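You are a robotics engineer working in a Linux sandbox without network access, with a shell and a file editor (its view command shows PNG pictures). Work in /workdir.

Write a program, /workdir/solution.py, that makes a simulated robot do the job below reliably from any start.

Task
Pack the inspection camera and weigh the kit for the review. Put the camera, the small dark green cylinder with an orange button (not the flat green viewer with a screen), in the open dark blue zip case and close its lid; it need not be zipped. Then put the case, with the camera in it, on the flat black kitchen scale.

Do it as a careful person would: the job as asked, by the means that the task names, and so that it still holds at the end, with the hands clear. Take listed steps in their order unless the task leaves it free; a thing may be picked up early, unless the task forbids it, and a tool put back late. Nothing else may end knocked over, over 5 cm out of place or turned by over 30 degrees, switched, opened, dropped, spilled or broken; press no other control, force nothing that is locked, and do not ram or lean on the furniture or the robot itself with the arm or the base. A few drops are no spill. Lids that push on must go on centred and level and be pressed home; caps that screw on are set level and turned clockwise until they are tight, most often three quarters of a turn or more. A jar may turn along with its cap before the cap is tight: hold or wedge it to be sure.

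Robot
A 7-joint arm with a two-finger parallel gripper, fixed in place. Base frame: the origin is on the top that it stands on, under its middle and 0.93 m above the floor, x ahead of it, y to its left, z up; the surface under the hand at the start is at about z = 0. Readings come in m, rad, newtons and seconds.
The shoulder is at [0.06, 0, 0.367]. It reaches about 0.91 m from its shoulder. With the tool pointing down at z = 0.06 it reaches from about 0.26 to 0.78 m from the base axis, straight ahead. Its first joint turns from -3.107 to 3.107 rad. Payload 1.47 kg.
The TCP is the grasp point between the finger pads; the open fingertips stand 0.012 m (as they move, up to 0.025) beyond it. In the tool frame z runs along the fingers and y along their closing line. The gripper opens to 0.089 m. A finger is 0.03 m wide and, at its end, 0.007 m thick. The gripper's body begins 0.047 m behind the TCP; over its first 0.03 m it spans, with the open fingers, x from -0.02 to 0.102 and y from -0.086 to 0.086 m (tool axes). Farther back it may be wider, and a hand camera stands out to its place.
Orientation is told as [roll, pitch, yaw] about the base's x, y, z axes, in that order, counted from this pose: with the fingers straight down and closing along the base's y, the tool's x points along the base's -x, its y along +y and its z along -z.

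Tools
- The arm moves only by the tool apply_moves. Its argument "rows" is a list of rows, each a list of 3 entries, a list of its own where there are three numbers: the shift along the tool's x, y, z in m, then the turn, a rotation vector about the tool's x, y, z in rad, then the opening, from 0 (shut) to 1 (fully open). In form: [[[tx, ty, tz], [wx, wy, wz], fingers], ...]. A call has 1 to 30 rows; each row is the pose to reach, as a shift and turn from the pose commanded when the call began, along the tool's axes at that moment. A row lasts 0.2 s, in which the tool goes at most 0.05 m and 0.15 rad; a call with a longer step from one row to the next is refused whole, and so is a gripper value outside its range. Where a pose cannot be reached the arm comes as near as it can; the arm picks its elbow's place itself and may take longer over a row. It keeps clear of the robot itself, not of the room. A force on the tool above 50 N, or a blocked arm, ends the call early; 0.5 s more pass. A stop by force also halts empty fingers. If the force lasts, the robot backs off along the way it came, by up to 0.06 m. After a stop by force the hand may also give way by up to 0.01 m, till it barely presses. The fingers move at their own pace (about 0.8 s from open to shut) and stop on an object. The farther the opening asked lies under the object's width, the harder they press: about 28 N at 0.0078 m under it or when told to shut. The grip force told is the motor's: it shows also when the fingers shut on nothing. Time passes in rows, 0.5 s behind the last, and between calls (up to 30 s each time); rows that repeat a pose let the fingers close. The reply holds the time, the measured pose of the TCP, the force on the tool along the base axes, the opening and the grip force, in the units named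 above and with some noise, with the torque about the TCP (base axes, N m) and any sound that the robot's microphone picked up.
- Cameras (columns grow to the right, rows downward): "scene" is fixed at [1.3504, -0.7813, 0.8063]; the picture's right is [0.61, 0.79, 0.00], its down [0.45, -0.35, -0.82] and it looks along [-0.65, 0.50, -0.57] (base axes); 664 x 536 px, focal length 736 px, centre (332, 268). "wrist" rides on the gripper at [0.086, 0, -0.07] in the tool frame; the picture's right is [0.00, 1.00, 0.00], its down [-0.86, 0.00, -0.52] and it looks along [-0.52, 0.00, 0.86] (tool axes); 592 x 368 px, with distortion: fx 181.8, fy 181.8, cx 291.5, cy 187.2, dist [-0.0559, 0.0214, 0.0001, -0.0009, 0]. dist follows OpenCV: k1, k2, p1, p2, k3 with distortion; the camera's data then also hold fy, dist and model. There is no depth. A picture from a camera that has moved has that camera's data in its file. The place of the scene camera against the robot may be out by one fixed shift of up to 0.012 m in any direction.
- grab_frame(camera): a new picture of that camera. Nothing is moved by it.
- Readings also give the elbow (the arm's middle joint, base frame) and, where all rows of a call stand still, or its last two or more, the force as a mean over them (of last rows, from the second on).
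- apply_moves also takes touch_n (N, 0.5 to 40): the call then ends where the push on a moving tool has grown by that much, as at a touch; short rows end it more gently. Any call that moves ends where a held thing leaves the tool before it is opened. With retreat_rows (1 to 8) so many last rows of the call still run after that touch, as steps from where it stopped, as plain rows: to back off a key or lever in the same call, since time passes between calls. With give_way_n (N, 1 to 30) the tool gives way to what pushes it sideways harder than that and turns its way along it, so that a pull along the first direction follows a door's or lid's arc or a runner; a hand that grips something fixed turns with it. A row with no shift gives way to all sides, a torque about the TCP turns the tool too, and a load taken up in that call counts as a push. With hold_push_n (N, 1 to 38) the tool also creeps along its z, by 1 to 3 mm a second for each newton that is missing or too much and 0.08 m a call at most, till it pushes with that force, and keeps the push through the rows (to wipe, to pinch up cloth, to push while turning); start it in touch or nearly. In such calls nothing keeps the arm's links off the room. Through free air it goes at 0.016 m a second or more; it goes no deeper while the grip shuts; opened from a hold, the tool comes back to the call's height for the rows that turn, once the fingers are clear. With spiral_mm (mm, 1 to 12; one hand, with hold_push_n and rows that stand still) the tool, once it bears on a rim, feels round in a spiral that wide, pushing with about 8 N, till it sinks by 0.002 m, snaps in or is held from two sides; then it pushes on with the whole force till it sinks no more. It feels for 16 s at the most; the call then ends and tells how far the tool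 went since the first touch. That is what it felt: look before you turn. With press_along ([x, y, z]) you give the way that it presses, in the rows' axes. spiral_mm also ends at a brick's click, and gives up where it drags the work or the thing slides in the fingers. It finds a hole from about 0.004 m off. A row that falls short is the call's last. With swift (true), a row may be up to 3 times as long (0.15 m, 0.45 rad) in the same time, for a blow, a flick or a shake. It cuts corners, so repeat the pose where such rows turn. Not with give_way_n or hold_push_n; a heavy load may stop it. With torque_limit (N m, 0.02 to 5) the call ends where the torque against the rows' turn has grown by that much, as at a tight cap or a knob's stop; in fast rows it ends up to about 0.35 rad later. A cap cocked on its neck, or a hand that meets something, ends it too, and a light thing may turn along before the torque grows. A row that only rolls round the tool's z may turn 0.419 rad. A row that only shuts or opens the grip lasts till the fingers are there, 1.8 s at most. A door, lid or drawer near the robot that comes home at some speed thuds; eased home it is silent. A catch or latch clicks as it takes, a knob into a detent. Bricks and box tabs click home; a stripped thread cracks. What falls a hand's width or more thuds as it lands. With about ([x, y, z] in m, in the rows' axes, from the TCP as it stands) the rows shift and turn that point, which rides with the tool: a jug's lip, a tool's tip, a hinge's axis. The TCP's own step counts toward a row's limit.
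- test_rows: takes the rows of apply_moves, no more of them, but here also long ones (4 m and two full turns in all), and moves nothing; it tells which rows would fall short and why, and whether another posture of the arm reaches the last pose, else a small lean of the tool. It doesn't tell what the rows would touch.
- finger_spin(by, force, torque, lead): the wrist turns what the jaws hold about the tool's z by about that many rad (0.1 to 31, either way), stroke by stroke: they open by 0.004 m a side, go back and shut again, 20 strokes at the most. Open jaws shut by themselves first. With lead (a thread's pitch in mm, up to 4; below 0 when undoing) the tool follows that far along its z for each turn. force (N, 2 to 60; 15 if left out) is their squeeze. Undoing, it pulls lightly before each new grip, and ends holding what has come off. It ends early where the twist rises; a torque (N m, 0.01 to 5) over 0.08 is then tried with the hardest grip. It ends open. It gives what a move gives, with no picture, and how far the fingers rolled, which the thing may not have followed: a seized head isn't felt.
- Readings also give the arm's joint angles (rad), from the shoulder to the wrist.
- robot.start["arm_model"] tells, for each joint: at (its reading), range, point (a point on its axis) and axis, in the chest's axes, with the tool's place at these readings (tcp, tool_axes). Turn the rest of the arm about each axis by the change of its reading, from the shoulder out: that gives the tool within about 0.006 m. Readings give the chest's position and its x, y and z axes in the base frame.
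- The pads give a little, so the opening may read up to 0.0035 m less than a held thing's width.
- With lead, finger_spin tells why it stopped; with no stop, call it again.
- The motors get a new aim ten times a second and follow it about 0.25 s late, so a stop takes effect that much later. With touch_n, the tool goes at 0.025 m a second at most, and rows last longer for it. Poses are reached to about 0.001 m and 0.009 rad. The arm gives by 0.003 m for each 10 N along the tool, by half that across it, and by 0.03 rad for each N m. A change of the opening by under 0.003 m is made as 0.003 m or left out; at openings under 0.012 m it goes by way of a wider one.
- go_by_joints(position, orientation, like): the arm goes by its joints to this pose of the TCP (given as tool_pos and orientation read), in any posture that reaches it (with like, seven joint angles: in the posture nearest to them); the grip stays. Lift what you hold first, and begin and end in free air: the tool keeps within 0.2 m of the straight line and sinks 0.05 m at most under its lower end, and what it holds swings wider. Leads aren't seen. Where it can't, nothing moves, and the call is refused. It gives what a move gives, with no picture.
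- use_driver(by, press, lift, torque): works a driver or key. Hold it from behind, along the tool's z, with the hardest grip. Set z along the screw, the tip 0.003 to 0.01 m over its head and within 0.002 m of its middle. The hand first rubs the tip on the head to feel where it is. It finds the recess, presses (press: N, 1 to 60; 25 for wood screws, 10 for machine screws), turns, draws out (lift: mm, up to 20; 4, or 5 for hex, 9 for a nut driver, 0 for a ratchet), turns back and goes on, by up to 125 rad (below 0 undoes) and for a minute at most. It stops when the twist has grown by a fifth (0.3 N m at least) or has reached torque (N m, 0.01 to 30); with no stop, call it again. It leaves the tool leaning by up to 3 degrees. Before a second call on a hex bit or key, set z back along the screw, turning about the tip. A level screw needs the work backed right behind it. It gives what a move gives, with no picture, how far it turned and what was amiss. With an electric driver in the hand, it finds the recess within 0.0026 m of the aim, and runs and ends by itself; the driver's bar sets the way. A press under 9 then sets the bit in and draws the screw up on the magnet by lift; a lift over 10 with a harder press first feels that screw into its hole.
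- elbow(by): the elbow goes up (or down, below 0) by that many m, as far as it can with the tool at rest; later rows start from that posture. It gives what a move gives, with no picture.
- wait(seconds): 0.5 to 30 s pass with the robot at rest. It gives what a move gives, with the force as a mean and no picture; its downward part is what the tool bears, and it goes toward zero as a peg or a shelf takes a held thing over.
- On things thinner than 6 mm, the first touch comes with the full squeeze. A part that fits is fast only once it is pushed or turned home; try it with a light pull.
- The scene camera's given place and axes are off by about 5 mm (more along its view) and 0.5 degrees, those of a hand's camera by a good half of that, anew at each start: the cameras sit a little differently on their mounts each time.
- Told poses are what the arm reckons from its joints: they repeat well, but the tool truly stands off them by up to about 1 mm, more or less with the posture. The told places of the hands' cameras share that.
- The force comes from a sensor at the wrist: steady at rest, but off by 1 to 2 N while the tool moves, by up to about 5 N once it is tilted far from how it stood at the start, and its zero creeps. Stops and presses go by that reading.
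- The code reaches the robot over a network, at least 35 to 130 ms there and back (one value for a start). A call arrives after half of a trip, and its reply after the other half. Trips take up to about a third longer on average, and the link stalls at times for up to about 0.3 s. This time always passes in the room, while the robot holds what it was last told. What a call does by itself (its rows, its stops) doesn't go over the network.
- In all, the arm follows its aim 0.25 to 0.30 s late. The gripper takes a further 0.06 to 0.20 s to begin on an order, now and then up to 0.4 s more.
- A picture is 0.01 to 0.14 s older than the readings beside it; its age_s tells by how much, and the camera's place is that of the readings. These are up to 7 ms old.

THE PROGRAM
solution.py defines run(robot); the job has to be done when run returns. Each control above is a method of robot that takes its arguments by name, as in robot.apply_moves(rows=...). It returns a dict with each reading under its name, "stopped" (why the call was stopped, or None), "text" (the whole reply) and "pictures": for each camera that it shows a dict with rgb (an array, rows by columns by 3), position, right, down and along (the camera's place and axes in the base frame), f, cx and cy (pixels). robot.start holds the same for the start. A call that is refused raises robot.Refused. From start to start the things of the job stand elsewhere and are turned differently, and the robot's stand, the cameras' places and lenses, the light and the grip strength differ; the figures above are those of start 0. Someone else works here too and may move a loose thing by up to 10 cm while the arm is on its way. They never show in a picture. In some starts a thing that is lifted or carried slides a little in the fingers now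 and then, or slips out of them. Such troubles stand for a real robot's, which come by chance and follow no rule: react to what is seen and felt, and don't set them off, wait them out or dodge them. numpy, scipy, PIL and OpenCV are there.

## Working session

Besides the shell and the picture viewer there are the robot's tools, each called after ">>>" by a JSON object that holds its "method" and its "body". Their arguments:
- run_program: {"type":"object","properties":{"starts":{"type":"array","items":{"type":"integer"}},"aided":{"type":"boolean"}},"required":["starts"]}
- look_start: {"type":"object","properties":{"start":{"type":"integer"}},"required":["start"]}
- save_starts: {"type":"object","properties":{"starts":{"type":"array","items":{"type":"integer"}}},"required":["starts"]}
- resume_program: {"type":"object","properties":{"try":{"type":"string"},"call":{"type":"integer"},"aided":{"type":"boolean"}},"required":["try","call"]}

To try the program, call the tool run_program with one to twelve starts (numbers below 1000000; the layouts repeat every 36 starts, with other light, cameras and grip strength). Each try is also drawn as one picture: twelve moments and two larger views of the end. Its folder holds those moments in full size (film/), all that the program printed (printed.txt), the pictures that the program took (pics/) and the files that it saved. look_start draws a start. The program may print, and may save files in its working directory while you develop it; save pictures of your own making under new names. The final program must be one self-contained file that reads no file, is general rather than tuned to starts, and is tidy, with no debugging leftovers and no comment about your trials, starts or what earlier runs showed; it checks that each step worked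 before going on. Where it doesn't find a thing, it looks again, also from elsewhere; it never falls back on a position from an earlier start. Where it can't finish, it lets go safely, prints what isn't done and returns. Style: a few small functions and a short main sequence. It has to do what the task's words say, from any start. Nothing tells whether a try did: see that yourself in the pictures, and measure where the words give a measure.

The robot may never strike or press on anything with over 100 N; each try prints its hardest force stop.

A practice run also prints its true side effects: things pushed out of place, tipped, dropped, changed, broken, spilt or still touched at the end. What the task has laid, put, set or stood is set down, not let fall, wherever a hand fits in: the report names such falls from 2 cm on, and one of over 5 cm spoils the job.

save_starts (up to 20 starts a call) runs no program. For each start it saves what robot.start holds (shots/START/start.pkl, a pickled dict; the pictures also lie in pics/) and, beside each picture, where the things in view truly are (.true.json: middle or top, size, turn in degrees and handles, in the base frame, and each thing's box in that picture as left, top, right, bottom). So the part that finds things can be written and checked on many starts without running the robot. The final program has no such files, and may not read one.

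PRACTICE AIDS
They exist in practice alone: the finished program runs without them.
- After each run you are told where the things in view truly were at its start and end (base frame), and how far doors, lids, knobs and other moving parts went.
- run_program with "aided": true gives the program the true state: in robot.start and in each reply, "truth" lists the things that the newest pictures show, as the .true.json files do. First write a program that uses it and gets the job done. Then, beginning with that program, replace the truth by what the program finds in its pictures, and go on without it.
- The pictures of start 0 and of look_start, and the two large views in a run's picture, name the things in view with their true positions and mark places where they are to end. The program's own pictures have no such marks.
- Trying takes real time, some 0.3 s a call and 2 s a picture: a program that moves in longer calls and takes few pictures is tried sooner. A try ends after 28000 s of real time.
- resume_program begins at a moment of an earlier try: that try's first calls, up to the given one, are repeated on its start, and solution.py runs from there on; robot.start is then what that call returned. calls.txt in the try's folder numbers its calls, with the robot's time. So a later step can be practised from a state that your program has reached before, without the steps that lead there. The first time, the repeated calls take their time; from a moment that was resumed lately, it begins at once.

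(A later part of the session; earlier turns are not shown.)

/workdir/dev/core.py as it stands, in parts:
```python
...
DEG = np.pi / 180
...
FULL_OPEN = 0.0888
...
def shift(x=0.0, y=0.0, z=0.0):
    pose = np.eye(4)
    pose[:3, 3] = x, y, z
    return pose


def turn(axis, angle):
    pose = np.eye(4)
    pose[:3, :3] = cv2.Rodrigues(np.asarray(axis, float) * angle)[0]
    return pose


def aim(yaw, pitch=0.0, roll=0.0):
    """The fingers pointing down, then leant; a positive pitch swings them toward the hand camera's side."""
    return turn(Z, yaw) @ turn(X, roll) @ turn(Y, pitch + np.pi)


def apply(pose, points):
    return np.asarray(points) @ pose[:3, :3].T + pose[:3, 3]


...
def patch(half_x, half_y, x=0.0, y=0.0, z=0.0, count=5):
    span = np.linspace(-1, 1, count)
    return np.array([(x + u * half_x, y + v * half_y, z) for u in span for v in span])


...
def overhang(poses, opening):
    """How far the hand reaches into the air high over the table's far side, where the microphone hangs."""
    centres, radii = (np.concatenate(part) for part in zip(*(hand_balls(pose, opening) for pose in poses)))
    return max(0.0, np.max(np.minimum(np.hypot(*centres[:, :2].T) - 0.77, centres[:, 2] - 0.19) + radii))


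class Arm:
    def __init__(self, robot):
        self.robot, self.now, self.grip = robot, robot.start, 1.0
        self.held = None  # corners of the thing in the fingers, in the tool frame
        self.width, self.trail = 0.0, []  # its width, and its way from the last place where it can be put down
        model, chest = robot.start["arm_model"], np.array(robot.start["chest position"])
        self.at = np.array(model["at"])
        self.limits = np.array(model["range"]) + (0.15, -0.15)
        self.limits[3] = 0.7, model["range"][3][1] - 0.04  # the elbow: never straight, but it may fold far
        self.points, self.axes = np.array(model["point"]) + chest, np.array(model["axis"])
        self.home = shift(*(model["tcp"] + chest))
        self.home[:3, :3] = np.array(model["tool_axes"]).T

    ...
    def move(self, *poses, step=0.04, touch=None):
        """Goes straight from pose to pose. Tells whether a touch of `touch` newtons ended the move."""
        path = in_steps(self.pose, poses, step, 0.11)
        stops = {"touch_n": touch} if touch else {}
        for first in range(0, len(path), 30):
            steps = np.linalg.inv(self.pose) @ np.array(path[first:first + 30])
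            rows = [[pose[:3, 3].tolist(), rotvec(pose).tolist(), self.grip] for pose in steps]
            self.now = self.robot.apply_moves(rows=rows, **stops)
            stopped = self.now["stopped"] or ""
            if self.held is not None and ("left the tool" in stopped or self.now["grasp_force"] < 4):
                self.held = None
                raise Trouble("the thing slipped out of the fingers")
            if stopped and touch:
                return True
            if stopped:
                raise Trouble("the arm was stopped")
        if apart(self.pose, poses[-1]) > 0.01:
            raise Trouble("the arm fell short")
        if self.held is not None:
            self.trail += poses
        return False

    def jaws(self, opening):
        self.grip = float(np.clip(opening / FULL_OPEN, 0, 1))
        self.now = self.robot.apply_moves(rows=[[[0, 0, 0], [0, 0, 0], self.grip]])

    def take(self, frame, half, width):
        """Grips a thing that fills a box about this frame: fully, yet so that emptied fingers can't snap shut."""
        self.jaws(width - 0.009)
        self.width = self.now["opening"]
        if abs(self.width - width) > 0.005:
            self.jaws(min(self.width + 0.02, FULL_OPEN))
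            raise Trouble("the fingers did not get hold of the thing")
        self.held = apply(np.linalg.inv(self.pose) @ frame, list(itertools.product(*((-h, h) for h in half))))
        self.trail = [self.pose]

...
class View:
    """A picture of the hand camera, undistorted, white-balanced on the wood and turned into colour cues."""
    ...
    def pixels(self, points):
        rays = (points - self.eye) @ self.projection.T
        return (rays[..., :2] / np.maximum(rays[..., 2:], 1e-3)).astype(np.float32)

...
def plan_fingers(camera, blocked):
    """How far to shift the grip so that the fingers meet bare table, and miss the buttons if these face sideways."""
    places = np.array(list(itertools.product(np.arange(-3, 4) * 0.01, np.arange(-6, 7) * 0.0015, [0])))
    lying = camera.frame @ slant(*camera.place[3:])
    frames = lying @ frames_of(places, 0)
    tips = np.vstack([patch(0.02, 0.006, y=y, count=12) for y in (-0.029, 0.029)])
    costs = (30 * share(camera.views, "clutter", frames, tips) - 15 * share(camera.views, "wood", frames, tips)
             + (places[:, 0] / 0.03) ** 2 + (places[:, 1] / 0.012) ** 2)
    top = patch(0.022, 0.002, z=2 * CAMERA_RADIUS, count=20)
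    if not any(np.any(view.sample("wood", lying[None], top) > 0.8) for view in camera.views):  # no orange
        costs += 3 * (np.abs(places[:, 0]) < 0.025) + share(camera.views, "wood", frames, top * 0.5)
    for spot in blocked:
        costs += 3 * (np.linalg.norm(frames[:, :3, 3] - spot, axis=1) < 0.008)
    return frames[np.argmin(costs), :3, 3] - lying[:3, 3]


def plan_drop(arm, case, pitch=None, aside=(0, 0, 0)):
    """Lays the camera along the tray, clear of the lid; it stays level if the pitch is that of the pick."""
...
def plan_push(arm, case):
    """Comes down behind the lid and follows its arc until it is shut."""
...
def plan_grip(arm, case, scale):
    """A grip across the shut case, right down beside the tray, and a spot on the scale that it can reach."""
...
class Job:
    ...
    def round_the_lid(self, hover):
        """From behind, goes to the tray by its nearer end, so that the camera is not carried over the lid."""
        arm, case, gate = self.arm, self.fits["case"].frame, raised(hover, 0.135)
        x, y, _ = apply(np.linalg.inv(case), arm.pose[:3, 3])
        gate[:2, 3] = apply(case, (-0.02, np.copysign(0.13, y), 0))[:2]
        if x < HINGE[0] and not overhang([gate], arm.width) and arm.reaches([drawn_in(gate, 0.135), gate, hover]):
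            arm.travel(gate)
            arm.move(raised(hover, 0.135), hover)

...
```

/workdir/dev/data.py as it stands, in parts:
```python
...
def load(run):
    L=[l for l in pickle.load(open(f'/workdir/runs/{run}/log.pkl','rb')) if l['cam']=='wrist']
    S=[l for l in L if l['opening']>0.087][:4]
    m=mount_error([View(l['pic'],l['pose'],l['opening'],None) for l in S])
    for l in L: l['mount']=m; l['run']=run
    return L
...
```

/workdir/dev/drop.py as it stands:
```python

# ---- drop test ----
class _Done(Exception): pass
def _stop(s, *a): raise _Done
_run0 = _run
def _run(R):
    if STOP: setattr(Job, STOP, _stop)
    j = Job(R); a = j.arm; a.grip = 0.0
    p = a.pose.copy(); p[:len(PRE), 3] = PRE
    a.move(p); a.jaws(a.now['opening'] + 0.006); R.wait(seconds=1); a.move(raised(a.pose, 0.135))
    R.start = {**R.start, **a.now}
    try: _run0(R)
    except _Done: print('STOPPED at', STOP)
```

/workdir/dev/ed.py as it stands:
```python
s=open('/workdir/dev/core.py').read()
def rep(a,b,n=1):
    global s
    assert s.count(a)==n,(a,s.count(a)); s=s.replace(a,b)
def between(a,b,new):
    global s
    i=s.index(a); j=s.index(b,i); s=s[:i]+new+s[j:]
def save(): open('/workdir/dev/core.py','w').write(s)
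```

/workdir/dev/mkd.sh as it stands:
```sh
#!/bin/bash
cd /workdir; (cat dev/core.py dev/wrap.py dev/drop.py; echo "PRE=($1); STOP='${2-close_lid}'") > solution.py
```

>>> {"method": "run_program", "body": {"starts": [244,247], "aided": true}}

```text
start 244: the program ran to its end; ended at 193 s after 128 calls; force stops 0; side effects: none; picture: runs/034_start244/film.png
truly, at the start (base frame, m): inspection camera middle [0.395, 0.058, 0.013], turned -37.0 degrees; zip case middle [0.77, -0.068, 0.01], turned -40.0 degrees; zip case lid middle [0.713, -0.021, 0.052], turned to 115.0 degrees (shut 0.0, open 178.0); kitchen scale middle [0.671, -0.377, 0.009], turned 140.0 degrees; camera light button middle [0.395, 0.058, 0.026], slid to -0.0 (shut 0.0, open 0.002); camera power button middle [0.382, 0.068, 0.026], slid to -0.0 (shut 0.0, open 0.002); viewer power button middle [0.335, -0.041, 0.019], slid to -0.0 (shut 0.0, open 0.002); viewer still button middle [0.315, -0.061, 0.019], slid to -0.0 (shut 0.0, open 0.002); cradle lead middle [0.483, -0.146, 0.003]; wrist cord middle [0.625, 0.017, 0.002]; camera viewer middle [0.29, -0.014, 0.009], turned -50.0 degrees; telescopic stick middle [0.588, 0.181, 0.01], turned 147.0 degrees; stick tip section middle [0.565, 0.215, 0.01], slid to 0.0 (shut 0.0, open 0.218); charging cradle middle [0.58, -0.177, 0.014], turned -45.0 degrees; cradle plug middle [0.474, -0.219, 0.011], turned 135.0 degrees; hook tip middle [0.262, 0.17, 0.03], turned -76.0 degrees
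truly, at the end (base frame, m): zip case middle [0.671, -0.376, 0.028], turned -115.0 degrees; zip case lid middle [0.671, -0.376, 0.051], turned to 0.0 degrees (shut 0.0, open 178.0); kitchen scale middle [0.671, -0.377, 0.009], turned 140.0 degrees; power bank middle [0.527, -0.272, 0.011], turned 135.0 degrees; case zip middle [0.6, -0.397, 0.036], slid to 0.0 (shut 0.104, open 0.0); cradle plug middle [0.474, -0.219, 0.011], turned 135.0 degrees; kitchen scale tare button middle [0.678, -0.293, 0.019], slid to -0.0 (shut 0.0, open 0.002); charging cradle middle [0.58, -0.177, 0.014], turned -45.0 degrees; white charging lead middle [0.563, -0.451, 0.004]; cradle lead middle [0.483, -0.146, 0.003]; quick start card middle [0.516, -0.474, 0.0], turned -45.0 degrees; small white plug middle [0.517, -0.486, 0.004], turned -104.0 degrees; big white plug middle [0.53, -0.495, 0.004], turned -111.0 degrees; camera box dust flap middle [0.845, -0.34, 0.092], turned to 88.8 degrees (shut 0.0, open 140.0); camera box inner flap middle [0.826, -0.327, 0.047], turned to 93.0 degrees (shut 0.0, open 150.0); camera box end flap middle [0.843, -0.365, 0.048], turned to 90.0 degrees (shut 0.0, open 160.0)
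truly, parts that move: zip case lid turns from 0 (shut) to 178 (open) degrees: 115 at the start, -0 to 115 on the way, 0 at the end; camera light button slides from 0 (shut) to 2 (open) mm: -0 at the start, -0 to -0 on the way, -0 at the end; camera power button slides from 0 (shut) to 2 (open) mm: -0 at the start, -0 to -0 on the way, -0 at the end; viewer power button slides from 0 (shut) to 2 (open) mm: -0 at the start, -0 to -0 on the way, -0 at the end; viewer still button slides from 0 (shut) to 2 (open) mm: -0 at the start, -0 to -0 on the way, -0 at the end; stick tip section slides from 0 (shut) to 218 (open) mm: 0 at the start, 0 to 0 on the way, 0 at the end; stick first section slides from 0 (shut) to 218 (open) mm: 0 at the start, 0 to 0 on the way, 0 at the end; stick second section slides from 0 (shut) to 218 (open) mm: 0 at the start, 0 to 0 on the way, 0 at the end
Trouble: the case is sliding in the fingers.
The camera is in the shut case, and the case is on the scale.

start 247: the program ran to its end; ended at 207 s after 127 calls; force stops 0; side effects: none; picture: runs/034_start247/film.png
truly, at the start (base frame, m): inspection camera middle [0.36, 0.093, 0.013], turned -37.0 degrees; zip case middle [0.734, -0.033, 0.01], turned -40.0 degrees; zip case lid middle [0.678, 0.014, 0.052], turned to 115.0 degrees (shut 0.0, open 178.0); kitchen scale middle [0.626, -0.37, 0.009], turned -53.0 degrees; stick tip section middle [0.53, 0.251, 0.01], slid to 0.0 (shut 0.0, open 0.218); telescopic stick middle [0.553, 0.216, 0.01], turned 147.0 degrees; camera power button middle [0.346, 0.104, 0.026], slid to -0.0 (shut 0.0, open 0.002); camera light button middle [0.36, 0.093, 0.026], slid to -0.0 (shut 0.0, open 0.002); clear packing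 tray middle [0.262, 0.351, 0.007], turned -28.0 degrees; long carton middle [0.251, 0.416, 0.015], turned 151.0 degrees; hook tip middle [0.226, 0.205, 0.03], turned -76.0 degrees; magnet tip middle [0.184, 0.226, 0.027], turned -72.0 degrees; wrist cord middle [0.59, 0.052, 0.002]; mirror tip middle [0.163, 0.269, 0.022], turned -67.0 degrees; viewer power button middle [0.3, -0.006, 0.019], slid to -0.0 (shut 0.0, open 0.002); lid pocket cord middle [0.678, 0.008, 0.054]
truly, at the end (base frame, m): zip case middle [0.628, -0.369, 0.028], turned -128.0 degrees; zip case lid middle [0.628, -0.369, 0.051], turned to 0.0 degrees (shut 0.0, open 178.0); kitchen scale middle [0.626, -0.37, 0.009], turned -53.0 degrees; case zip middle [0.555, -0.374, 0.036], slid to 0.0 (shut 0.104, open 0.0); power bank middle [0.492, -0.237, 0.011], turned 135.0 degrees; white charging lead middle [0.529, -0.421, 0.004]; kitchen scale tare button middle [0.6, -0.45, 0.019], slid to -0.0 (shut 0.0, open 0.002); quick start card middle [0.481, -0.438, 0.0], turned -45.0 degrees; small white plug middle [0.481, -0.451, 0.004], turned -127.0 degrees; big white plug middle [0.494, -0.459, 0.004], turned -167.0 degrees; cradle plug middle [0.438, -0.183, 0.011], turned 135.0 degrees; charging cradle middle [0.544, -0.141, 0.014], turned -45.0 degrees; camera box dust flap middle [0.81, -0.304, 0.092], turned to 88.8 degrees (shut 0.0, open 140.0); camera box inner flap middle [0.79, -0.291, 0.047], turned to 93.0 degrees (shut 0.0, open 150.0); cradle lead middle [0.448, -0.11, 0.003]; camera box end flap middle [0.807, -0.329, 0.048], turned to 90.0 degrees (shut 0.0, open 160.0)
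truly, parts that move: zip case lid turns from 0 (shut) to 178 (open) degrees: 115 at the start, -0 to 115 on the way, 0 at the end; stick tip section slides from 0 (shut) to 218 (open) mm: 0 at the start, 0 to 0 on the way, 0 at the end; camera power button slides from 0 (shut) to 2 (open) mm: -0 at the start, -0 to -0 on the way, -0 at the end; camera light button slides from 0 (shut) to 2 (open) mm: -0 at the start, -0 to -0 on the way, -0 at the end; viewer power button slides from 0 (shut) to 2 (open) mm: -0 at the start, -0 to -0 on the way, -0 at the end; viewer still button slides from 0 (shut) to 2 (open) mm: -0 at the start, -0 to -0 on the way, -0 at the end; stick second section slides from 0 (shut) to 218 (open) mm: 0 at the start, 0 to 0 on the way, 0 at the end; kitchen scale tare button slides from 0 (shut) to 2 (open) mm: -0 at the start, -0 to -0 on the way, -0 at the end
Trouble: the camera has moved.
The camera is in the shut case, and the case is on the scale.
```

```bash
cd /workdir; for s in 244 247; do echo == $s; grep -E "pick_camera|take|lower|PLAN plan_pick|weigh/move|SAG|back_off" runs/034_start$s/full.txt | cut -c1-230; done
```

```text
== 244
32.9 pack/pick_camera/jaws [0.5943, 0.0722, 0.1909] [0.   0.52 2.62] F [0.2, -0.7, 0.3] open 0.0487 G 0.0 q [ 0.25  0.28 -0.08  2.23 -0.96  0.38  1.56]  
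  PLAN plan_pick cost -0.05 best -0.05 tilt 10 [10]
33.9 pack/pick_camera/approach/travel/move [0.594, 0.0721, 0.1997] [0.   0.52 2.62] F [0.0, -0.5, 0.2] open 0.0487 G 0.1 q [ 0.25  0.25 -0.07  2.24 -0.93  0.39  1.53]  
39.3 pack/pick_camera/approach/travel [0.4048, 0.05, 0.1998] [-0.    0.17 -0.63] F [-0.2, 0.0, -0.2] open 0.0487 G 0.2 q [ 0.07 -0.1   0.01  2.53  0.15  0.85 -2.53]  
40.5 pack/pick_camera/approach/travel/move [0.4047, 0.0497, 0.1086] [ 0.    0.18 -0.63] F [-0.1, -0.1, 0.0] open 0.0487 G 0.0 q [ 0.08  0.17  0.02  2.57  0.22  0.55 -2.61]  
  PIC 4 pack/pick_camera/approach [('camera', [0.395, 0.058, 0.013], -37.0), ('p case', [0.77, -0.068, 0.01], -40.0), ('se lid', [0.713, -0.021, 0.052], 115.0), (' scale', [0.671, -0.377, 0.009], 140.0)]
41.9 pack/pick_camera/move [0.3999, 0.0541, 0.0625] [ 0.    0.17 -0.65] F [0.0, 0.0, 0.2] open 0.0487 G 0.0 q [ 0.07  0.32  0.06  2.57  0.27  0.39 -2.63]  
  PIC 5 pack/pick_camera [('camera', [0.395, 0.058, 0.013], -37.0), ('p case', [0.77, -0.068, 0.01], -40.0), ('se lid', [0.713, -0.021, 0.052], 115.0), (' scale', [0.671, -0.377, 0.009], 140.0)]
44.0 pack/pick_camera/move [0.3959, 0.058, 0.0298] [ 0.    0.17 -0.65] F [-0.2, -0.1, -0.1] open 0.0487 G 0.1 q [ 0.05  0.43  0.09  2.56  0.3   0.28 -2.65]  
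45.2 pack/pick_camera/take/jaws [0.3959, 0.058, 0.0298] [ 0.    0.17 -0.65] F [-0.2, -0.1, 0.1] open 0.0259 G 19.5 q [ 0.05  0.43  0.09  2.56  0.3   0.28 -2.65]  
46.8 pack/pick_camera/move [0.4067, 0.0492, 0.1086] [ 0.    0.18 -0.65] F [-0.5, -0.4, -0.5] open 0.0259 G 19.1 q [ 0.05  0.17  0.05  2.56  0.22  0.55 -2.59]  
60.9 pack/lower/move [0.7707, -0.0714, 0.039] [-0.    0.18 -2.26] F [0.3, -0.2, 0.7] open 0.0259 G 19.0 q [-0.03  1.24 -0.21  0.96  0.45  0.89 -1.24] stopped in row 21: TOUCH; the commanded pose now lies on the row's lin 
114.7 weigh/grip_case/take/jaws [0.7686, -0.0683, 0.0192] [ 0.    0.17 -2.26] F [-0.4, 0.0, 0.7] open 0.0833 G 22.7 q [-0.15  1.26  0.04  0.96  0.15  0.83 -1.12]  
115.8 _run_code/weigh/move [0.7686, -0.0688, 0.0582] [-0.    0.17 -2.26] F [-0.2, -0.2, -1.0] open 0.0833 G 23.1 q [-0.16  1.18  0.04  1.01  0.14  0.87 -1.12]  
  SAG 0
116.9 _run_code/weigh/move [0.7364, -0.116, 0.0575] [ 0.    0.18 -2.48] F [0.1, 0.3, -0.8] open 0.0833 G 14.5 q [-0.18  1.04 -0.03  1.28  0.24  0.71 -1.03]  
  SAG 0
118.0 _run_code/weigh/move [0.7099, -0.1646, 0.0589] [ 0.    0.17 -2.69] F [-0.2, 0.0, -0.9] open 0.0828 G 22.7 q [-0.22  0.98 -0.07  1.4   0.28  0.65 -0.92]  
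  SAG 5
119.3 _run_code/weigh/move [0.6889, -0.2118, 0.0581] [-0.    0.18 -2.92] F [0.1, -0.2, -0.9] open 0.0828 G 22.6 q [-0.25  0.95 -0.12  1.46  0.34  0.61 -0.8 ]  
  SAG 8
120.8 _run_code/recover/back_off/move [0.7098, -0.1659, 0.0583] [ 0.    0.18 -2.69] F [-0.1, -0.7, -0.8] open 0.0828 G 22.4 q [-0.22  0.97 -0.06  1.41  0.28  0.64 -0.92]  
122.9 recover/back_off/lower/move [0.7098, -0.1653, 0.0368] [ 0.    0.18 -2.69] F [-0.2, -0.2, -0.5] open 0.0828 G 22.5 q [-0.23  1.02 -0.05  1.39  0.28  0.61 -0.92] stopped in row 8: TOUCH; the commanded pose now lies on the row'
123.9 recover/back_off/let_go/jaws [0.71, -0.1652, 0.037] [ 0.    0.18 -2.69] F [-0.1, -0.1, 0.1] open 0.0888 G 0.1 q [-0.23  1.02 -0.05  1.39  0.28  0.61 -0.92]  
125.3 recover/back_off/let_go/move [0.703, -0.1688, 0.0758] [ 0.    0.18 -2.69] F [0.0, -0.1, 0.2] open 0.0888 G 0.1 q [-0.23  0.92 -0.06  1.46  0.27  0.65 -0.92]  
126.0 recover/back_off/let_go/move [0.6981, -0.17, 0.1042] [ 0.    0.17 -2.69] F [-0.1, -0.5, 0.4] open 0.0888 G 0.1 q [-0.23  0.85 -0.07  1.5   0.26  0.68 -0.92]  
159.9 weigh/grip_case/take/jaws [0.7093, -0.1652, 0.0177] [ 0.    0.17 -2.69] F [0.3, -0.6, 0.8] open 0.0828 G 19.3 q [-0.3   1.07  0.03  1.37  0.16  0.58 -0.86]  
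161.0 _run_code/weigh/move [0.708, -0.1643, 0.0585] [ 0.    0.17 -2.7 ] F [-0.1, -0.2, -1.1] open 0.0828 G 19.9 q [-0.29  0.97  0.03  1.42  0.15  0.63 -0.84]  
  SAG 0
162.1 _run_code/weigh/move [0.6901, -0.2142, 0.0584] [-0.    0.17 -2.92] F [0.0, 0.2, -0.8] open 0.0828 G 19.0 q [-0.33  0.95 -0.02  1.46  0.2   0.6  -0.73]  
  SAG 0
163.2 _run_code/weigh/move [0.6743, -0.264, 0.0584] [-0.    0.18 -3.13] F [0.1, -0.2, -0.8] open 0.0828 G 19.2 q [-0.36  0.96 -0.08  1.46  0.25  0.58 -0.6 ]  
  SAG 0
164.5 _run_code/weigh/move [0.6692, -0.3176, 0.0589] [0.   0.18 2.93] F [0.3, -0.6, -1.1] open 0.0828 G 19.6 q [-0.38  1.01 -0.14  1.36  0.28  0.62 -0.45]  
  SAG 0
165.8 _run_code/weigh/move [0.6682, -0.3724, 0.0583] [0.   0.17 2.71] F [0.5, 0.3, -0.9] open 0.0828 G 19.8 q [-0.42  1.12 -0.2   1.16  0.3   0.72 -0.28]  
  SAG 0
168.1 weigh/lower/move [0.6681, -0.3746, 0.0358] [0.   0.17 2.7 ] F [0.0, -0.4, -0.1] open 0.0828 G 19.4 q [-0.43  1.18 -0.2   1.13  0.3   0.7  -0.27] stopped in row 8: TOUCH; the commanded pose now lies on the row's line 
190.8 press_lid/lower/move [0.6624, -0.3735, 0.0844] [ 0.    0.26 -3.08] F [0.3, -0.7, 0.9] open 0.0 G 16.6 q [-0.61  1.01  0.03  1.29  0.22  0.65 -0.82] stopped in row 8: TOUCH; the commanded pose now lies on the row's line 
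== 247
36.3 pack/pick_camera/jaws [0.6478, 0.1249, 0.1906] [0.   0.52 2.1 ] F [0.0, 0.0, -0.1] open 0.0481 G 0.1 q [ 0.39  0.56 -0.04  1.75 -0.67  0.86  1.86]  
  PLAN plan_pick cost -0.08 best -0.08 tilt 20 [20]
37.6 pack/pick_camera/approach/travel/move [0.6085, 0.118, 0.2001] [0.   0.52 2.1 ] F [0.3, -0.2, 0.1] open 0.0481 G 0.2 q [ 0.41  0.43 -0.04  1.92 -0.7   0.83  1.9 ]  
43.5 pack/pick_camera/approach/travel [0.3838, 0.0756, 0.1999] [-0.    0.35 -0.65] F [0.3, 0.1, 0.1] open 0.0481 G 0.1 q [ 0.04 -0.05  0.06  2.48  0.28  1.   -2.59]  
44.8 pack/pick_camera/approach/travel/move [0.3836, 0.076, 0.1052] [ 0.    0.35 -0.65] F [0.1, 0.3, -0.1] open 0.0481 G 0.1 q [ 0.04  0.21  0.07  2.52  0.35  0.7  -2.68]  
  PIC 4 pack/pick_camera/approach [('camera', [0.36, 0.093, 0.013], -37.0), ('p case', [0.734, -0.033, 0.01], -40.0), ('se lid', [0.678, 0.014, 0.052], 115.0), (' scale', [0.626, -0.37, 0.009], -53.0)]
46.3 pack/pick_camera/move [0.3718, 0.0846, 0.0636] [ 0.    0.35 -0.64] F [0.1, 0.1, 0.0] open 0.0481 G 0.0 q [ 0.11  0.33  0.05  2.53  0.44  0.57 -2.75]  
  PIC 5 pack/pick_camera [('camera', [0.295, 0.088, 0.013], -98.0), ('p case', [0.734, -0.033, 0.01], -40.0), ('se lid', [0.678, 0.014, 0.052], 115.0), (' scale', [0.626, -0.37, 0.009], -53.0)]
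47.9 recover/back_off/let_go/jaws [0.3719, 0.0845, 0.0638] [ 0.    0.35 -0.64] F [0.2, 0.0, 0.0] open 0.0622 G 0.1 q [ 0.11  0.33  0.05  2.53  0.44  0.57 -2.75]  
49.6 recover/back_off/let_go/move [0.3827, 0.0765, 0.1011] [ 0.    0.35 -0.64] F [0.1, 0.1, -0.5] open 0.0622 G 0.0 q [ 0.1   0.22  0.02  2.52  0.37  0.69 -2.7 ]  
50.5 recover/back_off/let_go/move [0.3912, 0.0701, 0.13] [ 0.    0.35 -0.64] F [0.1, 0.0, -0.5] open 0.0622 G 0.1 q [ 0.08  0.15  0.01  2.49  0.33  0.79 -2.68]  
87.3 pack/pick_camera/jaws [0.6638, 0.0925, 0.1903] [0.   0.53 2.1 ] F [0.6, -0.1, -0.4] open 0.0477 G 0.0 q [ 0.35  0.57 -0.07  1.74 -0.68  0.82  1.81]  
  PLAN plan_pick cost 10.03 best -0.06 tilt 10 [10]
88.8 pack/pick_camera/approach/travel/move [0.6133, 0.0849, 0.2001] [-0.    0.53  2.1 ] F [0.5, -0.1, -0.1] open 0.0477 G 0.1 q [ 0.38  0.41 -0.08  1.96 -0.72  0.78  1.87]  
90.8 pack/pick_camera/approach/travel [0.3095, 0.1144, 0.2001] [0.   0.18 2.4 ] F [0.3, -0.1, -0.4] open 0.0477 G 0.1 q [ 0.5  -0.52  0.03  2.94 -0.25  0.68  1.46]  
92.1 pack/pick_camera/approach/travel/move [0.31, 0.1142, 0.1085] [0.   0.17 2.41] F [0.3, 0.1, -0.2] open 0.0477 G 0.0 q [ 0.26 -0.08  0.15  2.95 -0.62  0.24  1.75]  
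  PIC 10 pack/pick_camera/approach [('camera', [0.295, 0.088, 0.013], -98.0), ('p case', [0.734, -0.033, 0.01], -40.0), ('se lid', [0.678, 0.014, 0.052], 115.0), (' scale', [0.626, -0.37, 0.009], -53.0)]
93.6 pack/pick_camera/move [0.2822, 0.0989, 0.0632] [0.   0.18 2.39] F [0.1, 0.0, -0.3] open 0.0477 G 0.0 q [ 0.16  0.15  0.09  2.88 -1.49  0.16  2.49]  
  PIC 11 pack/pick_camera [('camera', [0.295, 0.088, 0.013], -98.0), ('p case', [0.734, -0.033, 0.01], -40.0), ('se lid', [0.678, 0.014, 0.052], 115.0), (' scale', [0.626, -0.37, 0.009], -53.0)]
96.1 pack/pick_camera/move [0.2879, 0.0959, 0.0332] [0.   0.18 2.4 ] F [0.1, 0.6, 2.5] open 0.0477 G 0.2 q [ 0.15  0.33  0.09  2.76 -1.83  0.18  2.8 ] stopped in row 7: TOUCH; the commanded pose now lies on the row's line 
97.3 pack/pick_camera/take/jaws [0.286, 0.0943, 0.0351] [0.01 0.18 2.4 ] F [-1.4, -2.6, 11.8] open 0.0259 G 23.2 q [ 0.16  0.32  0.09  2.78 -1.79  0.18  2.77]  
99.0 pack/pick_camera/move [0.3073, 0.1153, 0.1065] [-0.01  0.18  2.39] F [0.1, 0.0, -0.7] open 0.0259 G 22.8 q [ 0.22 -0.08  0.19  2.96 -0.67  0.22  1.81]  
113.5 pack/lower/move [0.7295, -0.0468, 0.041] [ 0.    0.18 -2.26] F [1.1, 0.0, 0.4] open 0.0259 G 23.1 q [-0.11  1.03  0.01  1.34  0.22  0.68 -1.15] stopped in row 20: TOUCH; the commanded pose now lies on the row's lin 
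168.2 weigh/grip_case/take/jaws [0.7333, -0.0351, 0.0188] [ 0.    0.17 -2.26] F [0.5, -0.4, 0.9] open 0.0829 G 23.1 q [-0.11  1.1   0.04  1.3   0.18  0.66 -1.11]  
169.5 _run_code/weigh/move [0.7327, -0.035, 0.058] [-0.    0.18 -2.26] F [0.4, -0.4, -0.9] open 0.0829 G 23.5 q [-0.12  1.01  0.04  1.34  0.18  0.7  -1.11]  
  SAG 0
170.9 _run_code/weigh/move [0.7058, -0.0801, 0.0585] [-0.    0.17 -2.48] F [0.5, 0.2, -1.3] open 0.0829 G 23.5 q [-0.15  0.92 -0.    1.51  0.23  0.61 -0.99]  
  SAG 0
172.3 _run_code/weigh/move [0.6796, -0.1271, 0.0585] [ 0.    0.18 -2.7 ] F [0.7, 0.1, -1.6] open 0.0829 G 22.8 q [-0.18  0.86 -0.05  1.64  0.28  0.52 -0.88]  
  SAG 0
173.5 _run_code/weigh/move [0.6603, -0.1706, 0.0583] [ 0.    0.17 -2.92] F [0.8, 0.0, -1.1] open 0.0829 G 22.8 q [-0.18  0.84 -0.12  1.69  0.36  0.49 -0.78]  
  SAG 0
175.0 _run_code/weigh/move [0.6456, -0.2164, 0.0583] [-0.    0.17 -3.14] F [0.4, 0.1, -1.4] open 0.0829 G 23.7 q [-0.2   0.84 -0.18  1.7   0.41  0.48 -0.66]  
  SAG 0
176.3 _run_code/weigh/move [0.6344, -0.2648, 0.0581] [0.   0.18 2.93] F [0.5, 0.1, -0.7] open 0.0829 G 22.8 q [-0.22  0.87 -0.23  1.66  0.44  0.48 -0.53]  
  SAG 0
177.7 _run_code/weigh/move [0.6295, -0.3145, 0.0586] [-0.    0.17  2.7 ] F [0.3, 0.1, -1.4] open 0.0829 G 23.1 q [-0.25  0.93 -0.3   1.56  0.47  0.55 -0.36]  
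  SAG 0
179.1 _run_code/weigh/move [0.6259, -0.3684, 0.059] [-0.    0.18  2.48] F [0.6, -0.2, -1.2] open 0.0829 G 23.4 q [-0.29  1.01 -0.37  1.43  0.49  0.61 -0.19]  
  SAG 0
181.5 weigh/lower/move [0.6265, -0.3685, 0.0371] [0.   0.17 2.48] F [0.4, -0.2, 0.2] open 0.0829 G 23.5 q [-0.3   1.06 -0.35  1.4   0.5   0.59 -0.19] stopped in row 8: TOUCH; the commanded pose now lies on the row's line 
204.9 press_lid/lower/move [0.6226, -0.3737, 0.0846] [ 0.01  0.26 -2.25] F [0.9, -0.2, 0.6] open 0.0 G 22.0 q [-0.68  1.03  0.04  1.2   0.29  0.92 -1.73] stopped in row 7: TOUCH; the commanded pose now lies on the row's line 
```

```bash
cd /workdir; grep -nE "NOTE|FIT" runs/034_start247/full.txt | sed -n 1,22p | cut -c1-150; python3 - <<'E'
import sys,pickle; sys.path.insert(0,'dev')
from core import *
L=pickle.load(open('runs/034_start247/log.pkl','rb'))
t=[]
for k in (10,11):
    l=L[k]; v=View(l['pic'],l['pose'],l['opening'],l['held'])
    im=np.ascontiguousarray((np.clip(v.rgb,0,1)**0.7*255).astype(np.uint8)[...,::-1]); S=3
    im=cv2.resize(im,None,fx=S,fy=S,interpolation=cv2.INTER_CUBIC)
    pose=shift(0.2879, 0.0959, 0.0332); pose[:3,:3]=Rotation.from_euler('xyz',[0,.18,2.4]).as_matrix(); pose=pose@aim(0)
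    for s in (-1,1):
        q=apply(pose,[(x,s*y,0.0232) for x,y in ((-.015,.024),(.015,.024),(.015,.031),(-.015,.031))])
        cv2.polylines(im,[((v.pixels(q)+.5)*S).astype(np.int32)],True,(0,0,255),1)
    t.append(im[100:900,450:1350])
cv2.imwrite('dev/a.png',np.hstack(t))
print([ (x['name'],x['centre'],x.get('yaw')) for x in L[11]['truth'] if 'viewer' in x['name'] or 'inspection' in x['name']])
E
```

```text
24:  NOTE scale [ 0.6271 -0.3696] [307.3] z0.0 c=0.95 col=0.93 seen=2.38
25:  NOTE open_case [ 0.7361 -0.0333] [320.8 115. ] z0.0 c=0.96 col=0.83 seen=1.85
28:  NOTE camera [0.3569 0.0961] [142.9] z0.0 c=0.91 col=1.00 seen=1.00
36:  FIT camera [0.3571 0.0953] [143.5] z0.0 c=0.91 col=1.00 seen=1.00
37:  NOTE camera [0.3571 0.0953] [143.5] z0.0 c=0.91 col=1.00 seen=1.00
40:  FIT camera [0.3869 0.0858] [133.8] z0.0 c=0.33 col=0.01 seen=0.75
42:  NOTE camera [0.2912 0.0888] [137.6] z0.0 c=0.90 col=1.00 seen=1.00
70:  NOTE scale [ 0.6275 -0.3692] [307.2] z0.0 c=0.93 col=0.93 seen=2.02
71:  NOTE open_case [ 0.7359 -0.0328] [321.  114.5] z0.0 c=0.96 col=0.87 seen=1.88
74:  NOTE camera [0.293  0.0919] [137.7] z0.0 c=0.88 col=1.00 seen=1.00
82:  FIT camera [0.2897 0.0931] [137.2] z0.0 c=0.83 col=1.00 seen=0.82
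83:  NOTE camera [0.2897 0.0931] [137.2] z0.0 c=0.83 col=1.00 seen=0.82
86:  FIT camera [0.289  0.0946] [137.2] z0.0 c=0.84 col=1.00 seen=1.00
87:  NOTE camera [0.289  0.0946] [137.2] z0.0 c=0.84 col=1.00 seen=1.00
99:  FIT open_case [ 0.7369 -0.0321] [320.4 114.5] z0.0 c=0.89 col=0.91 seen=0.45
100:  NOTE open_case [ 0.7369 -0.0321] [320.4 114.5] z0.0 c=0.89 col=0.91 seen=0.45
107:  FIT open_case [ 0.7362 -0.0326] [320.  114.5] z0.0 c=0.91 col=0.78 seen=0.49
108:  NOTE open_case [ 0.7362 -0.0326] [320.  114.5] z0.0 c=0.91 col=0.78 seen=0.49
115:  FIT open_case [ 0.7372 -0.0356] [318.  114.5] z0.0 c=0.89 col=0.47 seen=0.51
136:  NOTE shut_case [ 0.7359 -0.0313] [320.7] z0.0 c=0.94 col=0.94 seen=1.42
137:  NOTE scale [ 0.6275 -0.3694] [307.2] z0.0 c=0.92 col=0.93 seen=1.00
143:  FIT shut_case [ 0.7351 -0.0331] [320.4] z0.0 c=0.92 col=0.95 seen=1.00
[('inspection camera', [0.295, 0.088, 0.013], -98.0), ('camera viewer', [0.255, 0.021, 0.009], -50.0), ('viewer power button', [0.3, -0.006, 0.019], None), ('viewer still button', [0.279, -0.026, 0.019], None)]
```

View /workdir/dev/a.png

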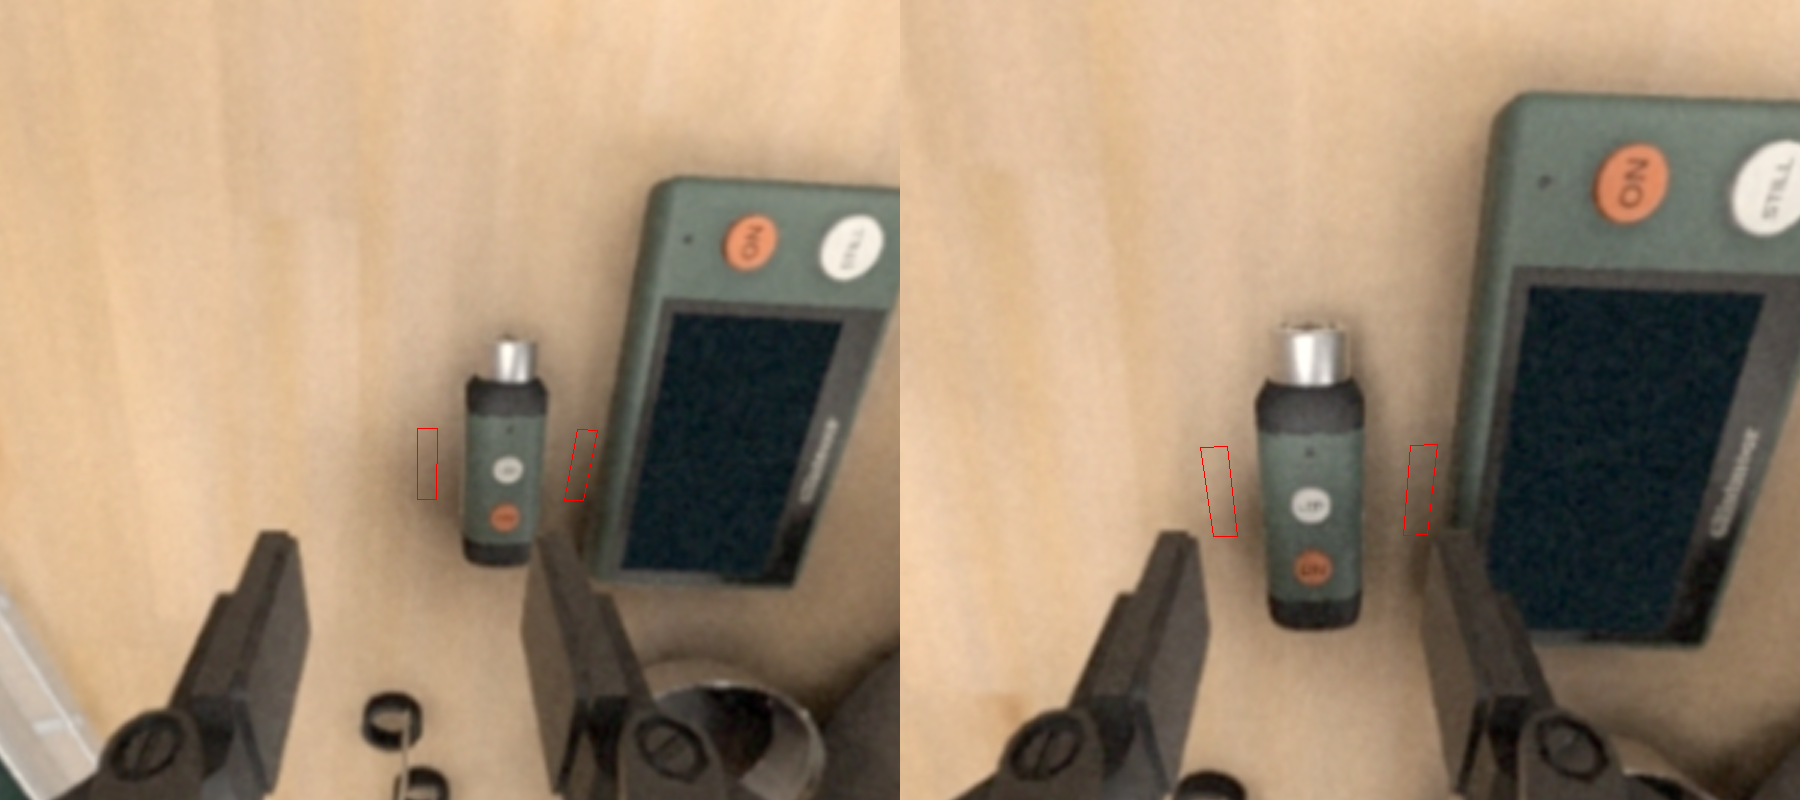

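```bash
cd /workdir; python3 - <<'E'
exec(open('dev/ed.py').read())
rep('''            if self.held is not None and ("left the tool" in stopped or self.now["grasp_force"] < 4):
''','''            empty = "left the tool" in stopped or self.now["opening"] < self.grip * FULL_OPEN + 0.002
            if self.held is not None and empty:
''')
rep('''patch(0.02, 0.006, y=y, count=12) for y in (-0.029, 0.029)''','''patch(0.02, 0.008, y=y, count=12) for y in (-0.031, 0.031)''')
rep('''        self.width, self.trail = 0.0, []  # its width, and its way from the last place where it can be put down
''','''        self.trail = []  # its way from the last place where it can be put down
''')
rep('''        self.width = self.now["opening"]
        if abs(self.width - width) > 0.005:
            self.jaws(min(self.width + 0.02, FULL_OPEN))
''','''        if abs(self.now["opening"] - width) > 0.005:
            self.jaws(self.now["opening"] + 0.02)
''')
rep('overhang([gate], arm.width)','overhang([gate], 0.026)')
rep('overhang([gate], 0.026) and','overhang([gate], 0.03) and')
save()
E
grep -n "\.width" dev/core.py; sed -i 's/a.grip = 0.0/a.grip = 0.017\/FULL_OPEN/' dev/drop.py; grep -nE " (99.0|97.3) s" runs/034_start247/calls.txt; bash dev/mkd.sh "0.252,0.105,0.034"
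```

```text
53:53 97.3 s apply_moves
54:54 99.0 s apply_moves
```

```bash
cd /workdir; bash dev/mkd.sh "0.24,0.132,0.036"
```

```text
(no output)
```

>>> {"method": "resume_program", "body": {"try": "034_start247", "call": 54, "aided": true}}

```text
start 247: the program ran to its end; ended at 170 s after 43 calls; force stops 0; side effects: none; picture: runs/035_start247/film.png
truly, at the start (base frame, m): inspection camera middle [0.36, 0.093, 0.013], turned -37.0 degrees; zip case middle [0.734, -0.033, 0.01], turned -40.0 degrees; zip case lid middle [0.678, 0.014, 0.052], turned to 115.0 degrees (shut 0.0, open 178.0); kitchen scale middle [0.626, -0.37, 0.009], turned -53.0 degrees; stick tip section middle [0.53, 0.251, 0.01], slid to 0.0 (shut 0.0, open 0.218); telescopic stick middle [0.553, 0.216, 0.01], turned 147.0 degrees; camera power button middle [0.346, 0.104, 0.026], slid to -0.0 (shut 0.0, open 0.002); camera light button middle [0.36, 0.093, 0.026], slid to -0.0 (shut 0.0, open 0.002); clear packing tray middle [0.262, 0.351, 0.007], turned -28.0 degrees; long carton middle [0.251, 0.416, 0.015], turned 151.0 degrees; hook tip middle [0.226, 0.205, 0.03], turned -76.0 degrees; magnet tip middle [0.184, 0.226, 0.027], turned -72.0 degrees; wrist cord middle [0.59, 0.052, 0.002]; mirror tip middle [0.163, 0.269, 0.022], turned -67.0 degrees; viewer power button middle [0.3, -0.006, 0.019], slid to -0.0 (shut 0.0, open 0.002); lid pocket cord middle [0.678, 0.008, 0.054]
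truly, at the end (base frame, m): inspection camera middle [0.735, -0.04, 0.016], turned 134.0 degrees; zip case middle [0.735, -0.033, 0.01], turned -39.0 degrees; zip case lid middle [0.678, 0.013, 0.052], turned to 114.9 degrees (shut 0.0, open 178.0); kitchen scale middle [0.626, -0.37, 0.009], turned -53.0 degrees; camera power button middle [0.724, -0.053, 0.029], slid to -0.0 (shut 0.0, open 0.002); camera light button middle [0.735, -0.04, 0.029], slid to -0.0 (shut 0.0, open 0.002); lid pocket cord middle [0.661, -0.015, 0.054]; lid pocket cord middle [0.669, -0.005, 0.054]; lid pocket cord middle [0.652, -0.025, 0.054]; lid pocket cord middle [0.679, 0.008, 0.054]; case zip middle [0.738, -0.106, 0.018], slid to 0.0 (shut 0.104, open 0.0); user guide leaflet middle [0.767, -0.167, 0.001], its own corners [[0.681, -0.177, 0.0], [0.691, -0.188, 0.001], [0.795, -0.094, 0.001], [0.785, -0.083, 0.0]], 57% lying open; specification leaflet middle [0.857, -0.06, 0.001], its own corners [[0.772, -0.066, 0.0], [0.781, -0.077, 0.001], [0.889, 0.012, 0.001], [0.879, 0.024, 0.001]], 57% lying open; warranty card middle [0.854, -0.002, 0.0], turned -28.0 degrees; wrist cord middle [0.59, 0.052, 0.002]; charging cradle middle [0.544, -0.141, 0.014], turned -45.0 degrees
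truly, parts that move: zip case lid turns from 0 (shut) to 178 (open) degrees: 115 at the start, 114.9 to 115 on the way, 114.9 at the end; stick tip section slides from 0 (shut) to 218 (open) mm: 0 at the start, 0 to 0 on the way, 0 at the end; camera power button slides from 0 (shut) to 2 (open) mm: -0 at the start, -0 to -0 on the way, -0 at the end; camera light button slides from 0 (shut) to 2 (open) mm: -0 at the start, -0 to -0 on the way, -0 at the end; viewer power button slides from 0 (shut) to 2 (open) mm: -0 at the start, -0 to -0 on the way, -0 at the end; viewer still button slides from 0 (shut) to 2 (open) mm: -0 at the start, -0 to -0 on the way, -0 at the end; kitchen scale tare button slides from 0 (shut) to 2 (open) mm: -0 at the start, -0 to -0 on the way, -0 at the end; camera box dust flap turns from 0 (shut) to 140 (open) degrees: 88.8 at the start, 88.8 to 88.8 on the way, 88.8 at the end
STOPPED at close_lid
```

```bash
cd /workdir; d=$(ls -d runs/035*); grep -E "pick_camera|take|lower|PLAN plan_pick|back_off|Trouble" $d/full.txt | cut -c1-200
```

```text
138.0 pack/pick_camera/jaws [0.5943, 0.073, 0.1904] [0.   0.52 2.62] F [0.4, -0.1, 0.0] open 0.0481 G 0.1 q [ 0.26  0.28 -0.09  2.23 -0.96  0.37  1.56]  
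  PLAN plan_pick cost 20.00 best -0.04 tilt 0 [0]
139.1 pack/pick_camera/approach/travel/move [0.5936, 0.0724, 0.1995] [0.   0.52 2.62] F [0.9, 0.2, 0.0] open 0.0481 G 0.0 q [ 0.25  0.25 -0.08  2.24 -0.93  0.39  1.53]  
141.1 pack/pick_camera/approach/travel [0.2969, 0.1436, 0.2005] [-0.    0.    2.43] F [0.8, 0.2, -0.2] open 0.0481 G 0.0 q [ 0.52 -0.47  0.03  2.88  0.02  0.72  1.24]  
142.4 pack/pick_camera/approach/travel/move [0.2972, 0.1432, 0.1067] [ 0.   -0.    2.43] F [0.8, 0.3, -0.2] open 0.0481 G 0.1 q [ 0.5  -0.06  0.04  2.93  0.01  0.28  1.25]  
  PIC 4 pack/pick_camera/approach [('camera', [0.248, 0.126, 0.013], -43.0), ('p case', [0.734, -0.033, 0.01], -40.0), ('se lid', [0.678, 0.014, 0.052], 115.0), (' scale', [0.626, -0.37, 0.009], -53.0
143.9 pack/pick_camera/move [0.2301, 0.1419, 0.0635] [ 0.   -0.    2.41] F [0.5, 0.5, -0.1] open 0.0481 G 0.0 q [ 0.68  0.08 -0.01  3.08 -0.07 -0.02  1.47]  
  PIC 5 pack/pick_camera [('camera', [0.248, 0.126, 0.013], -43.0), ('p case', [0.734, -0.033, 0.01], -40.0), ('se lid', [0.678, 0.014, 0.052], 115.0), (' scale', [0.626, -0.37, 0.009], -53.0)]
146.3 pack/pick_camera/move [0.2309, 0.1423, 0.0271] [ 0.   -0.    2.41] F [0.4, 0.2, 0.0] open 0.0481 G 0.0 q [ 0.71  0.34 -0.03  3.02 -0.05 -0.22  1.46]  
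148.4 pack/pick_camera/take/jaws [0.2308, 0.1422, 0.0272] [ 0.   -0.    2.42] F [0.5, 0.1, 0.2] open 0.0259 G 27.6 q [ 0.71  0.34 -0.03  3.02 -0.06 -0.22  1.45]  
150.2 pack/pick_camera/move [0.2729, 0.1622, 0.1077] [-0.    0.01  2.41] F [0.5, 0.0, -0.5] open 0.0259 G 27.2 q [ 0.78 -0.1  -0.15  2.97 -0.08  0.26  1.44]  
165.5 pack/lower/move [0.72, -0.0588, 0.0337] [ 0.    0.   -2.26] F [0.9, -0.1, 0.7] open 0.0259 G 27.7 q [ 0.03  1.09 -0.17  1.25  0.21  0.82 -1.08] stopped in row 23: TOUCH; the commanded pose now l
```

```bash
cd /workdir; bash dev/mkd.sh "0.212,0.125,0.036"; cat > dev/t32.py <<'E'
import sys,pickle,glob,json; sys.path.insert(0,'dev')
from core import *
import core
from types import SimpleNamespace as N
from multiprocessing import Pool
class R: start=pickle.load(open('shots/31/start.pkl','rb'))
arm=Arm(R)
class V:
    def sample(s,cue,frames,pts): return np.zeros((len(frames),len(pts)))+(cue=='wood')
def one(a):
    x,y,yaw=a
    case=N(frame=shift(x,y)@turn(Z,yaw*DEG),place=np.array([x,y,yaw*DEG,115*DEG]))
    scale=N(frame=shift(.68,-.41)@turn(Z,0.3),views=[V()])
    out=''
    for ch,f in (('d',lambda:plan_drop(arm,case)),('p',lambda:plan_push(arm,case)),('g',lambda:plan_grip(arm,case,scale))):
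        try: f(); out+='.'
        except Trouble: out+=ch
    return out
xs=np.arange(0.55,0.9,0.04); ys=np.arange(-0.2,0.06,0.08)
with Pool(8) as p:
  for yaw in (-25,-55,-120,-150):
    r=p.map(one,[(x,y,yaw) for y in ys for x in xs])
    print('yaw',yaw,np.round(xs,2))
    for k,y in enumerate(ys): print(f'{y:5.2f}',' '.join(r[k*len(xs):(k+1)*len(xs)]))
E
nproc; time OMP_NUM_THREADS=1 python3 dev/t32.py
```

```text
2
yaw -25 [0.55 0.59 0.63 0.67 0.71 0.75 0.79 0.83 0.87]
-0.20 ... ... ... ... ... .pg dpg dpg dpg
-0.12 ... ... ... ... ... ... .pg dpg dpg
-0.04 ... ... ... ... ... ... ... .pg dpg
 0.04 ... ... ... ... ... ... ... .pg dpg
yaw -55 [0.55 0.59 0.63 0.67 0.71 0.75 0.79 0.83 0.87]
-0.20 ... ... ... ... ... ... ... d.g dpg
-0.12 ... ... ... ... ... ... ... ... d.g
-0.04 ... ... ... ... ... ... ... ... d..
 0.04 ... ... ... ... ... ... ... ... d..
yaw -120 [0.55 0.59 0.63 0.67 0.71 0.75 0.79 0.83 0.87]
-0.20 ... ... ... ... ... ... ... ... d..
-0.12 ... ... ... ... ... ... ... ... d..
-0.04 ... ... ... ... ... ... ... ... d..
 0.04 ... ... ... ... ... ... ... ... d..
yaw -150 [0.55 0.59 0.63 0.67 0.71 0.75 0.79 0.83 0.87]
-0.20 ... ... ... ... ... ... ... .p. dpg
-0.12 ... ... ... ... ... ... ... .p. dpg
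-0.04 ... ... ... ... ... ... ... .p. dpg
 0.04 ... ... ... ... ... ... ... .pg dpg
real	1m33.537s
user	2m58.196s
sys	0m0.398s
```

>>> {"method": "resume_program", "body": {"try": "034_start247", "call": 54, "aided": true}}

```text
start 247: the program ran to its end; ended at 105 s after 4 calls; force stops 0; side effects: none; picture: runs/036_start247/film.png
truly, at the start (base frame, m): inspection camera middle [0.36, 0.093, 0.013], turned -37.0 degrees; zip case middle [0.734, -0.033, 0.01], turned -40.0 degrees; zip case lid middle [0.678, 0.014, 0.052], turned to 115.0 degrees (shut 0.0, open 178.0); kitchen scale middle [0.626, -0.37, 0.009], turned -53.0 degrees; stick tip section middle [0.53, 0.251, 0.01], slid to 0.0 (shut 0.0, open 0.218); telescopic stick middle [0.553, 0.216, 0.01], turned 147.0 degrees; camera power button middle [0.346, 0.104, 0.026], slid to -0.0 (shut 0.0, open 0.002); camera light button middle [0.36, 0.093, 0.026], slid to -0.0 (shut 0.0, open 0.002); clear packing tray middle [0.262, 0.351, 0.007], turned -28.0 degrees; long carton middle [0.251, 0.416, 0.015], turned 151.0 degrees; hook tip middle [0.226, 0.205, 0.03], turned -76.0 degrees; magnet tip middle [0.184, 0.226, 0.027], turned -72.0 degrees; wrist cord middle [0.59, 0.052, 0.002]; mirror tip middle [0.163, 0.269, 0.022], turned -67.0 degrees; viewer power button middle [0.3, -0.006, 0.019], slid to -0.0 (shut 0.0, open 0.002); lid pocket cord middle [0.678, 0.008, 0.054]
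truly, at the end (base frame, m): inspection camera middle [0.22, 0.119, 0.013], turned -43.0 degrees; zip case middle [0.734, -0.033, 0.01], turned -40.0 degrees; zip case lid middle [0.678, 0.014, 0.052], turned to 115.0 degrees (shut 0.0, open 178.0); kitchen scale middle [0.626, -0.37, 0.009], turned -53.0 degrees; camera power button middle [0.207, 0.13, 0.026], slid to -0.0 (shut 0.0, open 0.002); camera light button middle [0.22, 0.119, 0.026], slid to -0.0 (shut 0.0, open 0.002); steel parts dish middle [0.137, 0.116, 0.014], turned -46.0 degrees; hook tip middle [0.226, 0.205, 0.03], turned -76.0 degrees; magnet tip middle [0.184, 0.226, 0.027], turned -72.0 degrees; camera viewer middle [0.253, 0.02, 0.009], turned -38.0 degrees; mirror tip middle [0.163, 0.269, 0.022], turned -67.0 degrees; viewer still button middle [0.284, -0.024, 0.019], slid to -0.0 (shut 0.0, open 0.002); clear packing tray middle [0.262, 0.351, 0.007], turned -28.0 degrees; long carton middle [0.251, 0.416, 0.015], turned 151.0 degrees; cradle lead middle [0.448, -0.11, 0.003]; stick tip section middle [0.53, 0.251, 0.01], slid to 0.0 (shut 0.0, open 0.218)
truly, parts that move: zip case lid turns from 0 (shut) to 178 (open) degrees: 115 at the start, 115 to 115 on the way, 115 at the end; stick tip section slides from 0 (shut) to 218 (open) mm: 0 at the start, 0 to 0 on the way, 0 at the end; camera power button slides from 0 (shut) to 2 (open) mm: -0 at the start, -0 to -0 on the way, -0 at the end; camera light button slides from 0 (shut) to 2 (open) mm: -0 at the start, -0 to -0 on the way, -0 at the end; viewer power button slides from 0 (shut) to 2 (open) mm: -0 at the start, -0 to -0 on the way, -0 at the end; viewer still button slides from 0 (shut) to 2 (open) mm: -0 at the start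, -0 to -0 on the way, -0 at the end
CRASH Traceback (most recent call last):
```

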